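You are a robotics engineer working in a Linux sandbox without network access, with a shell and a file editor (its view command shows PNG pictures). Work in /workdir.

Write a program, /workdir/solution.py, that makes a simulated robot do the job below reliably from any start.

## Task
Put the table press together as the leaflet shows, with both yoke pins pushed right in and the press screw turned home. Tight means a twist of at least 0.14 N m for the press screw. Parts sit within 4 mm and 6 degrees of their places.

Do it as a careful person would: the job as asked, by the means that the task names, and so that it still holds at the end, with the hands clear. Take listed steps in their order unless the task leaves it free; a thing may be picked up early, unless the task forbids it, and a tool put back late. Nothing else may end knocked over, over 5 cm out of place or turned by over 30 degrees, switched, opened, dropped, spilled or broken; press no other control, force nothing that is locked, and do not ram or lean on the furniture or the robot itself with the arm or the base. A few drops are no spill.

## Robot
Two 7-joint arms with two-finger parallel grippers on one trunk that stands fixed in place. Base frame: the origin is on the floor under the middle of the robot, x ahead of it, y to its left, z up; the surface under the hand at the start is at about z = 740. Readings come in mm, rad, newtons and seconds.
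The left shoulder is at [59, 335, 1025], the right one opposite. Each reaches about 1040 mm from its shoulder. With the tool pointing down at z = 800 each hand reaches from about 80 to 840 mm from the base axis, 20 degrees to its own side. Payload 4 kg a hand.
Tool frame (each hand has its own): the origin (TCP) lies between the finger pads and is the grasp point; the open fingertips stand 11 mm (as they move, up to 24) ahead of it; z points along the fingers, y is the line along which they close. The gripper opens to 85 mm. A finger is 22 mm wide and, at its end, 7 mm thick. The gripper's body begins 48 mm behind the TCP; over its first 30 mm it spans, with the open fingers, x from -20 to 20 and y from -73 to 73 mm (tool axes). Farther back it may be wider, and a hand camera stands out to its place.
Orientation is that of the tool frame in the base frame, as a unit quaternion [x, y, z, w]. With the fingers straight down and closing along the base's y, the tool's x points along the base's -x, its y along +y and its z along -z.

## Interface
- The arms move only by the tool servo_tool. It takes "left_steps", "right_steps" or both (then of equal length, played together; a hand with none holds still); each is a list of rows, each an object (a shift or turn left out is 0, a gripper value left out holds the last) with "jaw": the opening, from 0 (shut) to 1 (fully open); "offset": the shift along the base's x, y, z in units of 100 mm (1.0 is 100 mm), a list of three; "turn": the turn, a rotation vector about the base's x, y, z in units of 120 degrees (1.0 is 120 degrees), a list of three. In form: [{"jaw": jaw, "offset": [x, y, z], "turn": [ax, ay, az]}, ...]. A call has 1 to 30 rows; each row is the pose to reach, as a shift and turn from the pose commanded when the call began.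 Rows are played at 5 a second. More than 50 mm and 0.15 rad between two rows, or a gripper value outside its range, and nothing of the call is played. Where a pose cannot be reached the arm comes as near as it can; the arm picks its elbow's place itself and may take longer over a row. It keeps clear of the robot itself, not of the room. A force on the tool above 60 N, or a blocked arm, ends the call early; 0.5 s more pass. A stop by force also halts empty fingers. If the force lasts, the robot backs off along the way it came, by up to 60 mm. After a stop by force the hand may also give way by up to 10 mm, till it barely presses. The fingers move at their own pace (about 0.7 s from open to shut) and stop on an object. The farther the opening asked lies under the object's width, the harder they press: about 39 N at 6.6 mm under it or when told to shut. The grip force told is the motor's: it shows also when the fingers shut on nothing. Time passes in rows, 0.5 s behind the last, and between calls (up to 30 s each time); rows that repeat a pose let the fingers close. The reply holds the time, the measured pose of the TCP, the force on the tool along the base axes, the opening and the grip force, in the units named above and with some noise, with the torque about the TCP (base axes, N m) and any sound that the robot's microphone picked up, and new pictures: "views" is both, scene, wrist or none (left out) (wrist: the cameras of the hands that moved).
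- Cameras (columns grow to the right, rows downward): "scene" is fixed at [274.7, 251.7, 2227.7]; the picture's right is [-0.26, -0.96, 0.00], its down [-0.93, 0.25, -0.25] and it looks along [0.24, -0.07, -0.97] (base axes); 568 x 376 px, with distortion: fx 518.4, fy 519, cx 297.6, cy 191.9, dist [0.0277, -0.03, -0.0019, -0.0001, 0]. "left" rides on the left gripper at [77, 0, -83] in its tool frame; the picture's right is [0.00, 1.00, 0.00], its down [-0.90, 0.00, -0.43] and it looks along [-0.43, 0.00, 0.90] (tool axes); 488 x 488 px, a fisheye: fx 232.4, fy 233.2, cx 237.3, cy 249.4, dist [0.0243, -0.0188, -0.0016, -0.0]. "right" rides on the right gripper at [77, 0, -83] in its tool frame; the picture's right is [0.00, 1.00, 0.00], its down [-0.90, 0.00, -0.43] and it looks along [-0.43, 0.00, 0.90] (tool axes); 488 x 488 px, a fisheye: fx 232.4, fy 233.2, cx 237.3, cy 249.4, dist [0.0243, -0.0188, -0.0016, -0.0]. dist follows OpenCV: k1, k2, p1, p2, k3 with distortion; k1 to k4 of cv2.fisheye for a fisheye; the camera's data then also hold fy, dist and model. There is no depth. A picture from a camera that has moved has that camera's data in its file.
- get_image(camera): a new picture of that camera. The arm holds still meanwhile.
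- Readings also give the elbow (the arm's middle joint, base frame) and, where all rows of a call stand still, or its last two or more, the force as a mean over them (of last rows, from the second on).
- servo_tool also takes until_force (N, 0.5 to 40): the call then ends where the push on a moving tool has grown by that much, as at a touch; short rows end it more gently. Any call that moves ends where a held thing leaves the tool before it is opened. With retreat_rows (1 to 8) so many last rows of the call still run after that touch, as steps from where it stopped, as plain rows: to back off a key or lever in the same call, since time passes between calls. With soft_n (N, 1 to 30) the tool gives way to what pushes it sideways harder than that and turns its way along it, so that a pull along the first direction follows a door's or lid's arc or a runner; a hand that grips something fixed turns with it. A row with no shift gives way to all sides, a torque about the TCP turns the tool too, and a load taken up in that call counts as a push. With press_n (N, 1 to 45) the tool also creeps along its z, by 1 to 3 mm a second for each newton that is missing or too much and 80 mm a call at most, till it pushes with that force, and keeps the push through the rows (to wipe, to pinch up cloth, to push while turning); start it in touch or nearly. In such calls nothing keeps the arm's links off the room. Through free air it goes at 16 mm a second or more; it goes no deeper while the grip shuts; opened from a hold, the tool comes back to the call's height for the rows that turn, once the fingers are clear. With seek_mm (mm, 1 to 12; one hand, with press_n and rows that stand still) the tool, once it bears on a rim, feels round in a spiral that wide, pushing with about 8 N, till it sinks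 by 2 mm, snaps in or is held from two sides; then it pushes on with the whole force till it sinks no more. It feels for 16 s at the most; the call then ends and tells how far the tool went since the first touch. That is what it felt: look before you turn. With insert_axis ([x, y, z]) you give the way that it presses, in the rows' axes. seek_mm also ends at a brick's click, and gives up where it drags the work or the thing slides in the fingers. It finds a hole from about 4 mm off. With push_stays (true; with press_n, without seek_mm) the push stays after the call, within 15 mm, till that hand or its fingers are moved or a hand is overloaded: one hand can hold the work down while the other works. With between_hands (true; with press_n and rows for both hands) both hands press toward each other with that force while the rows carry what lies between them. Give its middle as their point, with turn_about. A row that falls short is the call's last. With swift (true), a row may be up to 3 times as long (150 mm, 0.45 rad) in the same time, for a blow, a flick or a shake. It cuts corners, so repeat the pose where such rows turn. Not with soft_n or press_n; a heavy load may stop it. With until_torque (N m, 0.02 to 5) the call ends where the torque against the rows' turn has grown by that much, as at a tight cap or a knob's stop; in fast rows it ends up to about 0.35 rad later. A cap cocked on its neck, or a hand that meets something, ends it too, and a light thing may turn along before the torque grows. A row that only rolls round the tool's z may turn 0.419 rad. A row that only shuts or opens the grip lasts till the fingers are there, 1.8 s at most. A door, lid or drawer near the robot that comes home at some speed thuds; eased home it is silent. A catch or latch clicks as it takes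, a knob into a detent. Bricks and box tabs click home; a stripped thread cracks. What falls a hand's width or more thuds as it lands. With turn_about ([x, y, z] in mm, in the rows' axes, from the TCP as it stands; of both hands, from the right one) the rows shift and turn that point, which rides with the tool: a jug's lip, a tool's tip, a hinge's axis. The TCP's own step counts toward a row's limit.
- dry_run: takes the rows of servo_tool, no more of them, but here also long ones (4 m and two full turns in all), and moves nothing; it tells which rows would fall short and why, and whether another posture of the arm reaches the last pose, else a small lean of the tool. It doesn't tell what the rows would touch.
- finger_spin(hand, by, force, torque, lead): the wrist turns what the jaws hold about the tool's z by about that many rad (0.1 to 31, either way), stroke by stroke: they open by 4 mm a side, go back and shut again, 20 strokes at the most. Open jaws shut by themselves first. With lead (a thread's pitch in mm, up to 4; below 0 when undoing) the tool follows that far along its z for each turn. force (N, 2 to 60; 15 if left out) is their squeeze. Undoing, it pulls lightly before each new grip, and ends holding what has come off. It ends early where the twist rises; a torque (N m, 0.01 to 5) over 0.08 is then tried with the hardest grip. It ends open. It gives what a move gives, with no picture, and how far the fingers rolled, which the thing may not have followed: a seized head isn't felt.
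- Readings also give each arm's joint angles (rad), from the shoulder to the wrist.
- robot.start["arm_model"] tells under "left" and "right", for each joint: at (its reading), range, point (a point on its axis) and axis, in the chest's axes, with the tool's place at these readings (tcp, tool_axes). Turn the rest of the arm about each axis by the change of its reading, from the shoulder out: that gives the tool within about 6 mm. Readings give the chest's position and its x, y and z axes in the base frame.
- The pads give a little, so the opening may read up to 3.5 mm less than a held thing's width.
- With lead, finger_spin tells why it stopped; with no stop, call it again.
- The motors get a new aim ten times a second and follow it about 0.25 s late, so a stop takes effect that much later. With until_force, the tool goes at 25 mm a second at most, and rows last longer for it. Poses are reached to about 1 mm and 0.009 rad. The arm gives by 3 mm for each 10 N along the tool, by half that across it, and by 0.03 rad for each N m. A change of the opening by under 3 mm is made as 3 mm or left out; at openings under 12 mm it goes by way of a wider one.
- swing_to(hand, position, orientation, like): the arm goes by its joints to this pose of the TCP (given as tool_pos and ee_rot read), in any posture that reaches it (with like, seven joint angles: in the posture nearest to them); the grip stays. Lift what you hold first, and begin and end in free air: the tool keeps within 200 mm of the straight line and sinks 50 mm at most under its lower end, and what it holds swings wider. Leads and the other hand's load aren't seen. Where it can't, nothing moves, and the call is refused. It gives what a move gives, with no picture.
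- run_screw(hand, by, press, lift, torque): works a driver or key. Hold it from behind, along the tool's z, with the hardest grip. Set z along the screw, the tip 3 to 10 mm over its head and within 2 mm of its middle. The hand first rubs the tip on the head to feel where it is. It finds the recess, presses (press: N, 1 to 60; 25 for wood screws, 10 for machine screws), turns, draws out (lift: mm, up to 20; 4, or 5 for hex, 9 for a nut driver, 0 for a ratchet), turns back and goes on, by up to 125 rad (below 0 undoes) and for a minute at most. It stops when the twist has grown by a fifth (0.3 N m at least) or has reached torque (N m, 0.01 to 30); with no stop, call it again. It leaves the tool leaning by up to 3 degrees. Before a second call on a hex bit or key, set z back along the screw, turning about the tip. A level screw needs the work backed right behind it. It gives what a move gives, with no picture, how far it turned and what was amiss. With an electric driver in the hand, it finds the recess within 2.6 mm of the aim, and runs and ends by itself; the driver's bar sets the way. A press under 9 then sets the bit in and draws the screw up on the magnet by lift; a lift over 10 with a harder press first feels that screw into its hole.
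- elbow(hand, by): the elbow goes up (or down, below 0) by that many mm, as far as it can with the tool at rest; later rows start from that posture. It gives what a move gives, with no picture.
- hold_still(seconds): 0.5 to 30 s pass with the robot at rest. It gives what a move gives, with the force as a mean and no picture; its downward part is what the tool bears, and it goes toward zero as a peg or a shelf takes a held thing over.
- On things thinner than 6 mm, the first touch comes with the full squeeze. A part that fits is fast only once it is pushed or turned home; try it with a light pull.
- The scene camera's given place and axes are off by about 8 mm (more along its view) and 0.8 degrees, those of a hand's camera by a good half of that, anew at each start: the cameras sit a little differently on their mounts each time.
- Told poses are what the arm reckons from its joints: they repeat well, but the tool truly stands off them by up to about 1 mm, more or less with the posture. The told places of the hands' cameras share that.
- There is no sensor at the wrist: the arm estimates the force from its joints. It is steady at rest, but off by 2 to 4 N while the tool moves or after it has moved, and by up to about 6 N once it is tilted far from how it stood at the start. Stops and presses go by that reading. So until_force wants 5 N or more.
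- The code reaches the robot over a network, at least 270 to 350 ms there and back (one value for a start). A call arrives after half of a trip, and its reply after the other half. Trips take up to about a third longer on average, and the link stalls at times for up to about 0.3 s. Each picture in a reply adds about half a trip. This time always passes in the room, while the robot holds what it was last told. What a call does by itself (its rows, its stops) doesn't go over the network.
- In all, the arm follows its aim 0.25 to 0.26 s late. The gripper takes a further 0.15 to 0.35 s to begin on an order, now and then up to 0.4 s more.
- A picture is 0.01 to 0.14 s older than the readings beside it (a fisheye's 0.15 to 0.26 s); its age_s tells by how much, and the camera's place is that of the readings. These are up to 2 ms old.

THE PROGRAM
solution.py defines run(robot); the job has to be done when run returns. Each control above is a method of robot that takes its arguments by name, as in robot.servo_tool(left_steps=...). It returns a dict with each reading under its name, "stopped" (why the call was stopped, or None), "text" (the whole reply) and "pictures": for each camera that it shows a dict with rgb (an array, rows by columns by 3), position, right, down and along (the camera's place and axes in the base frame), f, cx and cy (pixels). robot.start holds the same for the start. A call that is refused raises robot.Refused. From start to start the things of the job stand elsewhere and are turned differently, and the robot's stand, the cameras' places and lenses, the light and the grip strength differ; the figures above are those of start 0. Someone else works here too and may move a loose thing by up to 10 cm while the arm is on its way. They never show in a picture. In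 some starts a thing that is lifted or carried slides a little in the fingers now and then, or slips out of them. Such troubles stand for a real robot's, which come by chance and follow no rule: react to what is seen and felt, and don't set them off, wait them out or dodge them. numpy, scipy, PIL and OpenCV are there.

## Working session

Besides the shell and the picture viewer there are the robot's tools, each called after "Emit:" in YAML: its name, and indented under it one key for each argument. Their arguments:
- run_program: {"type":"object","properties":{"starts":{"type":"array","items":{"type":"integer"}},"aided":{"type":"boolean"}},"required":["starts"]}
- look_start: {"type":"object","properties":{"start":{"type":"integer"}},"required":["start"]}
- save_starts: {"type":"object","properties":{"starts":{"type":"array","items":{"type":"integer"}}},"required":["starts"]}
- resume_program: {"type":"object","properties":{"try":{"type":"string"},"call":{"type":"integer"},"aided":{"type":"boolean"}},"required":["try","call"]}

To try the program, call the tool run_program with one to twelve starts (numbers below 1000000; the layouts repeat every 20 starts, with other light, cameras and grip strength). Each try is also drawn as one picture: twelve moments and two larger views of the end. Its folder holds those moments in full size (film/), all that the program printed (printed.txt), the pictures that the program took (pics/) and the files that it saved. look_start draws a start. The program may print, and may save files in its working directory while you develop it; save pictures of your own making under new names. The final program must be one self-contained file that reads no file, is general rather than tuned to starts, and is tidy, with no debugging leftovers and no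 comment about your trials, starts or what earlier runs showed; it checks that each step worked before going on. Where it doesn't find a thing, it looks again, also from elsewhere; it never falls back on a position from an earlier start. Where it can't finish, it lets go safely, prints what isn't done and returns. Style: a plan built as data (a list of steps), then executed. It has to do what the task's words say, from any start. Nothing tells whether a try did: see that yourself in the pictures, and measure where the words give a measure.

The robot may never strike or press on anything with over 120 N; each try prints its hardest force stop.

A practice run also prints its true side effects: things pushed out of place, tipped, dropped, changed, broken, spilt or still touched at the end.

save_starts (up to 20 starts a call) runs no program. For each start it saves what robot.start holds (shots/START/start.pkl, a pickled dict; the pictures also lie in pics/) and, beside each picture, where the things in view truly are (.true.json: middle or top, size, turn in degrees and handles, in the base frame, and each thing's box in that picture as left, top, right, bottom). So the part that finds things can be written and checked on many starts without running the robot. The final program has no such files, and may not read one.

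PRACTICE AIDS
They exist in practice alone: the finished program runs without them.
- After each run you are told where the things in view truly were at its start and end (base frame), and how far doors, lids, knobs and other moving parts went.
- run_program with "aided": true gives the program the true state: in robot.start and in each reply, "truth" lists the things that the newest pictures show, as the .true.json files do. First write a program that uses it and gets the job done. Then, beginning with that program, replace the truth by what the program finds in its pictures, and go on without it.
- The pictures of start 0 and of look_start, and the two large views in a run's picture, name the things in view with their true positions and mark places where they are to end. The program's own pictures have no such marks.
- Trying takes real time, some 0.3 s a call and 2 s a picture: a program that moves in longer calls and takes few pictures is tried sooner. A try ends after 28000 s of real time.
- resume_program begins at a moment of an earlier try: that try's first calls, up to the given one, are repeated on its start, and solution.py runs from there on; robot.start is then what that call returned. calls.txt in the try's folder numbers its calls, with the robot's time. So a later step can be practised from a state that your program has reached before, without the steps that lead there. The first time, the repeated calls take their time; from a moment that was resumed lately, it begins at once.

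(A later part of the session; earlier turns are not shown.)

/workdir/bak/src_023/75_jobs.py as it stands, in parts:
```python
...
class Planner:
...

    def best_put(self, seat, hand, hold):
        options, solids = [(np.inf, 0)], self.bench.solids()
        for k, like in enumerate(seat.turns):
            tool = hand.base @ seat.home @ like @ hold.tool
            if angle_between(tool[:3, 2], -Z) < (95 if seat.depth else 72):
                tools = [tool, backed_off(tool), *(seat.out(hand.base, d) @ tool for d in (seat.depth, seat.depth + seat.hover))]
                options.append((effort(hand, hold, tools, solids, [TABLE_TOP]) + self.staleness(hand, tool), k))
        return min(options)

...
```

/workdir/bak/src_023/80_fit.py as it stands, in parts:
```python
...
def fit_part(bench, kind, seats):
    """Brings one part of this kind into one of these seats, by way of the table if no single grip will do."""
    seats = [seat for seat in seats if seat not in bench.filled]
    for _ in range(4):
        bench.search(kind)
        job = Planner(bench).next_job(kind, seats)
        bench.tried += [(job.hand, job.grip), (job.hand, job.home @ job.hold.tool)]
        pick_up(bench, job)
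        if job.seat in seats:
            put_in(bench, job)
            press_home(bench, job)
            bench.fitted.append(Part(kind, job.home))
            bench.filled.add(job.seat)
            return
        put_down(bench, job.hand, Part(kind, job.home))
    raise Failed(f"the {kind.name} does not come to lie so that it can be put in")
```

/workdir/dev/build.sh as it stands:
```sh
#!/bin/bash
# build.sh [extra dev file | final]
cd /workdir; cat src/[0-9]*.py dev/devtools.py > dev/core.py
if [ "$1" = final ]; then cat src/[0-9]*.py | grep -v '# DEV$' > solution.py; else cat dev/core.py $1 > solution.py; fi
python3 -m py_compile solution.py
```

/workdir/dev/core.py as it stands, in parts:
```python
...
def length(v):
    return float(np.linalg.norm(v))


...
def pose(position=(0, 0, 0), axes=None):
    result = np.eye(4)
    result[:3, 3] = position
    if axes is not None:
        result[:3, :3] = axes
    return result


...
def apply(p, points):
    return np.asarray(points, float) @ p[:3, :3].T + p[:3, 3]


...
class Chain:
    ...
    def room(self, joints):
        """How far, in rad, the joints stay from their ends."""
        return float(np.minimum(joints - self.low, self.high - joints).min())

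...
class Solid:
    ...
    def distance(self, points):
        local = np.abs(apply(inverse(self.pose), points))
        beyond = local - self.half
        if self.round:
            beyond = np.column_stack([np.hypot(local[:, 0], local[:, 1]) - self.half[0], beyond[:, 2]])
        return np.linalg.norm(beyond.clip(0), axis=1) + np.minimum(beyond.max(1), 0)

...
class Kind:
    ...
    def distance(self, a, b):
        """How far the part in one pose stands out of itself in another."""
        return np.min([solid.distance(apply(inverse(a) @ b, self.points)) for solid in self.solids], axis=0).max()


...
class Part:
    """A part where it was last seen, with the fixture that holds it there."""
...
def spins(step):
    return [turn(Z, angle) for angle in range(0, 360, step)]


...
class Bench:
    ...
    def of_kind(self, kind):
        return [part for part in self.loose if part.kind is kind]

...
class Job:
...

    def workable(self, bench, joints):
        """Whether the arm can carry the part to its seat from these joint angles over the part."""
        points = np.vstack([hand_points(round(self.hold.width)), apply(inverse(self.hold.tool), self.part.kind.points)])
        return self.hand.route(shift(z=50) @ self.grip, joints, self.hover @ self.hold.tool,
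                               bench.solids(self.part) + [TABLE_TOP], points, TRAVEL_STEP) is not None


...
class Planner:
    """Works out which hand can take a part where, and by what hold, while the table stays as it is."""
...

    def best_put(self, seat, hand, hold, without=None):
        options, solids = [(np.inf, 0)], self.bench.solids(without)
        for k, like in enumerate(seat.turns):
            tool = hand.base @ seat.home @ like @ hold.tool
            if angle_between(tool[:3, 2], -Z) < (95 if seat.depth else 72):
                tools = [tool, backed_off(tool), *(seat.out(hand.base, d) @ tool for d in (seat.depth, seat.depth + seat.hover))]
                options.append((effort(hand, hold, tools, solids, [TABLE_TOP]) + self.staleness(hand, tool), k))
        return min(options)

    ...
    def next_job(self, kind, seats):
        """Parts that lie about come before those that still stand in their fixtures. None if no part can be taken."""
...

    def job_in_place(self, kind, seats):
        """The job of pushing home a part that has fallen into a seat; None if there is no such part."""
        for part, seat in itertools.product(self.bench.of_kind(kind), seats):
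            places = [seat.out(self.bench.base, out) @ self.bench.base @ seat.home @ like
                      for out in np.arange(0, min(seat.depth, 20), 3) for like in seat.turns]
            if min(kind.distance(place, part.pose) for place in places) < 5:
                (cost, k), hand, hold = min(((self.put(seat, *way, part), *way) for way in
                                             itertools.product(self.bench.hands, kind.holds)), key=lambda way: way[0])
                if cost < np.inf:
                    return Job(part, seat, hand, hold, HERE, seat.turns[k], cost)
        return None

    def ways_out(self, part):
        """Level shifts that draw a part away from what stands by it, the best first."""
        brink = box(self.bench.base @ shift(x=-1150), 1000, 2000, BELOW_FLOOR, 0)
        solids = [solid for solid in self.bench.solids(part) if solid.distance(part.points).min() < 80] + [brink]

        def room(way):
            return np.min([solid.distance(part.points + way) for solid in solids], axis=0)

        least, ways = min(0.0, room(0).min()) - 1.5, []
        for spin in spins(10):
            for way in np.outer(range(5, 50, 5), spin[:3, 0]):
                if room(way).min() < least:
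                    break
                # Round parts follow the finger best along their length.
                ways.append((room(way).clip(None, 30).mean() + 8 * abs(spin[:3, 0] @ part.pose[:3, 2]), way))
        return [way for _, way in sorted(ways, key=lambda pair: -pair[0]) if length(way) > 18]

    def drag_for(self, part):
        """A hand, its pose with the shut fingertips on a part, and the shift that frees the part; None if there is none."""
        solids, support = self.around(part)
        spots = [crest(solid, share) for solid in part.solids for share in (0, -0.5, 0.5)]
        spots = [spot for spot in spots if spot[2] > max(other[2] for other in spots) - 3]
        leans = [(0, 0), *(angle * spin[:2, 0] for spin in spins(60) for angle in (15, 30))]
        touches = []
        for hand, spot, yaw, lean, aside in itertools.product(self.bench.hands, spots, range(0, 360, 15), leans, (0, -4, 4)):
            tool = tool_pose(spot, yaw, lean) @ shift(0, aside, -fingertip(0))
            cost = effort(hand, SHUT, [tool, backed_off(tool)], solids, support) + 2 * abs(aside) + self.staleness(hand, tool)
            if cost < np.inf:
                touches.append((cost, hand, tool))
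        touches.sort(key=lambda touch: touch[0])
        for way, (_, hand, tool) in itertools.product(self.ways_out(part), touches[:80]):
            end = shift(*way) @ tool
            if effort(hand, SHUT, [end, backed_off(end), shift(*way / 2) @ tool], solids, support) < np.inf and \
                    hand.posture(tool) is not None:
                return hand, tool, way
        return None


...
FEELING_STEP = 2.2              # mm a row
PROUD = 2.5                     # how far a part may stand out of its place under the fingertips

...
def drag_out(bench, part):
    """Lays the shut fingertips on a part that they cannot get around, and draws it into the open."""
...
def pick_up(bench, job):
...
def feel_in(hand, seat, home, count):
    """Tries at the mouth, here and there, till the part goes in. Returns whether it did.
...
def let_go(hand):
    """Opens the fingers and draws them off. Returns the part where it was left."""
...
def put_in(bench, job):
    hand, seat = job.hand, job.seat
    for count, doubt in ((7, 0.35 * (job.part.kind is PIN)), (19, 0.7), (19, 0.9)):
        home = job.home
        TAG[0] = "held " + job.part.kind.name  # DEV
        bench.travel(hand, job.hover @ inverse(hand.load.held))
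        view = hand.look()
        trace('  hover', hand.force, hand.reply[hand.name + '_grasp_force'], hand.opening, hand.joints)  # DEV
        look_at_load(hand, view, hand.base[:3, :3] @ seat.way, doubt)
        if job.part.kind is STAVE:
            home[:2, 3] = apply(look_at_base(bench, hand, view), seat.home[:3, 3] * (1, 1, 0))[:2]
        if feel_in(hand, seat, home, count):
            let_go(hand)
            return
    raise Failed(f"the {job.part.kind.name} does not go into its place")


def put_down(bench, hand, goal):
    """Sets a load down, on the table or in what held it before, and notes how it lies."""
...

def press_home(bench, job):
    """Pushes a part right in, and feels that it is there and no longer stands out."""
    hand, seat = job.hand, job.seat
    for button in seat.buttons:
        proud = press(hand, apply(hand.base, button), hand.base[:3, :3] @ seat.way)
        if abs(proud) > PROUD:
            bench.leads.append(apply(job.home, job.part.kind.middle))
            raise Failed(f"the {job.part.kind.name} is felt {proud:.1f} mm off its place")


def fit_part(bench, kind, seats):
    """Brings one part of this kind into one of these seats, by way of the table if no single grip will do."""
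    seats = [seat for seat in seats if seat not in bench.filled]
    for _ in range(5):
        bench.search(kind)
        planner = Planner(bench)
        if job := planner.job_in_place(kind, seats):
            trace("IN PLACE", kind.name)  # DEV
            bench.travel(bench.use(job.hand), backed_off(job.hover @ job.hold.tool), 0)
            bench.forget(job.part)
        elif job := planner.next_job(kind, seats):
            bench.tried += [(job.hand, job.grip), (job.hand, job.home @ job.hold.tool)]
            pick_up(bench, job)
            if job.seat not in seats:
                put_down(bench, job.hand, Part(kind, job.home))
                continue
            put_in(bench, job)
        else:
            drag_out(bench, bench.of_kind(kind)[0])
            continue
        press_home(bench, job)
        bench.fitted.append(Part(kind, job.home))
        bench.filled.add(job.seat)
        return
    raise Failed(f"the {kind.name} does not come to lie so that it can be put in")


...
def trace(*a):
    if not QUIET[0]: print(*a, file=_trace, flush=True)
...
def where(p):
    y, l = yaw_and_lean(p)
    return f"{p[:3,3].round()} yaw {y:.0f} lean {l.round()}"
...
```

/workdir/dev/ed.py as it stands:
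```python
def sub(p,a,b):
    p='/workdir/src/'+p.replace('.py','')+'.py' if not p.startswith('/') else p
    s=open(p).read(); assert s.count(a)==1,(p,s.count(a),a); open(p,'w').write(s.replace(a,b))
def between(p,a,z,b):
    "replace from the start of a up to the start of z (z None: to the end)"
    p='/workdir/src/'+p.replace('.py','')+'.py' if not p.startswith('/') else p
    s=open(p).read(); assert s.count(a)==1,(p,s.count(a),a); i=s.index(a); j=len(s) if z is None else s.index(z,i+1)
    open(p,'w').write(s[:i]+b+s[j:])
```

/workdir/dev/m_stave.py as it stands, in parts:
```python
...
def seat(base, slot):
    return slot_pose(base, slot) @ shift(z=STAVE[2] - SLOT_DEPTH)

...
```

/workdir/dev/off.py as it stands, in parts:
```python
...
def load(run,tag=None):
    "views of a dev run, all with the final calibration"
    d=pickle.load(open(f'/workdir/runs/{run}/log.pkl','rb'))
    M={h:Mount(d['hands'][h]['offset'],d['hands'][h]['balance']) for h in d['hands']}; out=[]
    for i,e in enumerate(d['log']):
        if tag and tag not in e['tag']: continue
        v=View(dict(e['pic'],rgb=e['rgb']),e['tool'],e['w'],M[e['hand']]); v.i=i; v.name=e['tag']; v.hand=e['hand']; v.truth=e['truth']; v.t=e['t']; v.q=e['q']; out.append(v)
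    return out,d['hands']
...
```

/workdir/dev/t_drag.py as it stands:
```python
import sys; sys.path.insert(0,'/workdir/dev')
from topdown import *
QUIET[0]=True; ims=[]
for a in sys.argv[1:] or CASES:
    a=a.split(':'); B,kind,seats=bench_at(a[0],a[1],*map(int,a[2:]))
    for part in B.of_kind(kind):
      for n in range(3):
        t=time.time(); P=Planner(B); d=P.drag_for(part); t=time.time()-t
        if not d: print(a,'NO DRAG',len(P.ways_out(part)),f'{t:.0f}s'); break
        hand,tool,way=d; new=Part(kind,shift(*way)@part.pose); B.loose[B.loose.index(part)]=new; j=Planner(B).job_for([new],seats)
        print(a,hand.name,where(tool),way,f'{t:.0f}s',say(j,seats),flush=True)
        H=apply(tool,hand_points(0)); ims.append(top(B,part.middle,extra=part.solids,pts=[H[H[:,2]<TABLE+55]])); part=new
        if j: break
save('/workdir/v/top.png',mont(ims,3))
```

```bash
cd /workdir; cat > /tmp/e.py <<'EOF'
import sys; sys.path.insert(0,'dev')
from ed import *
between('75_jobs','    def job_in_place(','    def ways_out(','')
sub('75_jobs','''    def best_put(self, seat, hand, hold, without=None):
        options, solids = [(np.inf, 0)], self.bench.solids(without)''','''    def best_put(self, seat, hand, hold):
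        options, solids = [(np.inf, 0)], self.bench.solids()''')
sub('75_jobs','''    def workable(self''','''    def lined_up(self):
        """Whether the load has come in line with its seat."""
        away = apply(self.hand.pose @ self.hand.load.held, self.part.kind.middle) - apply(self.home, self.part.kind.middle)
        return length(np.cross(away, self.hand.base[:3, :3] @ self.seat.way)) < 20

    def workable(self''')
between('75_jobs','        def room(way):','    def drag_for(','''        def room(way):
            return np.min([solid.distance(part.points + way) for solid in solids], axis=0)

        least, ways = min(0.0, room(0).min()) - 1.5, []
        for spin in spins(10):
            for way in np.outer(range(5, 65, 5), spin[:3, 0]):
                if room(way).min() < least:
                    break
                finger_room = np.min([room(way + height * Z) for height in (0, 20, 40, 60)], axis=0).clip(None, 35).mean()
                # Round parts follow the finger best along their length.
                ways.append((finger_room + 4 * abs(spin[:3, 0] @ part.pose[:3, 2]), way))
        return [way for _, way in sorted(ways, key=lambda pair: -pair[0]) if length(way) > 18]

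''')
sub('80_fit','PROUD = 2.5 ','PROUD = 3.5 ')
between('80_fit','        planner = Planner(bench)\n        if job := planner.job_in_place','        press_home(bench, job)\n        bench.fitted','''        job = Planner(bench).next_job(kind, seats)
        if not job:
            drag_out(bench, bench.of_kind(kind)[0])
            continue
        bench.tried += [(job.hand, job.grip), (job.hand, job.home @ job.hold.tool)]
        pick_up(bench, job)
        if job.seat not in seats:
            put_down(bench, job.hand, Part(kind, job.home))
            continue
        try:
            put_in(bench, job)
        except Slipped as slip:
            if not job.lined_up():
                raise
            print(f"{slip}: feeling whether it fell into its place")
            trace("SLIP AT SEAT", kind.name, where(job.hand.pose))  # DEV
        let_go(job.hand)
''')
sub('80_fit','''        if feel_in(hand, seat, home, count):
            let_go(hand)
            return''','''        if feel_in(hand, seat, home, count):
            return''')
EOF
python3 /tmp/e.py; dev/build.sh; export OMP_NUM_THREADS=1; time python3 dev/t_drag.py
```

```text
['023_start76', 'the nut'] right [ 726. -275.  789.] yaw 105 lean [-0.  0.] [  6.95 -39.39   0.  ] 2s direct r c118 h32 w26 [ 736. -301.  767.] yaw 77 lean [ 2. 10.] -> [475. 115. 974.] yaw -165 lean [77. 21.]
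['023_start81', 'the nut'] left [ 512. -205.  790.] yaw 105 lean [-0.  0.] [-10.    17.32   0.  ] 4s direct r c169 h78 w26 [ 518. -203.  770.] yaw -37 lean [14.  2.] -> [472. 166. 974.] yaw -170 lean [79. 14.]
['023_start76', 'pin 2'] left [ 412. -107.  783.] yaw 105 lean [-0.  0.] [-45.96  38.57   0.  ] 4s direct r c60 h6 w16 [372. -70. 768.] yaw -57 lean [ 10. -11.] -> [449. 238. 803.] yaw 2 lean [ 20. -10.]
['023_start93', 'pin 2'] left [304. -61. 783.] yaw -165 lean [-0. -0.] [-40.   0.   0.] 6s NONE
['023_start93', 'pin 2'] left [264. -61. 783.] yaw -0 lean [0. 0.] [19.7   3.47  0.  ] 6s NONE
['023_start93', 'pin 2'] left [284. -57. 783.] yaw -0 lean [0. 0.] [-19.7   -3.47   0.  ] 5s NONE
['023_start81', 'pin 2'] right [400. 247. 788.] yaw -75 lean [15. -0.] [-28.19  10.26   0.  ] 7s direct l c96 h0 w16 [390. 263. 776.] yaw 10 lean [  2. -10.] -> [457. 292. 803.] yaw -1 lean [ -0. -20.]
['022_start64', 'pin 2'] left [415. 305. 777.] yaw -15 lean [  8. -13.] [-30.    51.96   0.  ] 7s direct l c85 h2 w16 [380. 339. 766.] yaw 53 lean [0. 0.] -> [454. 344. 804.] yaw -0 lean [ -0. -20.]
real	0m52.444s
user	0m51.978s
sys	0m0.258s
```

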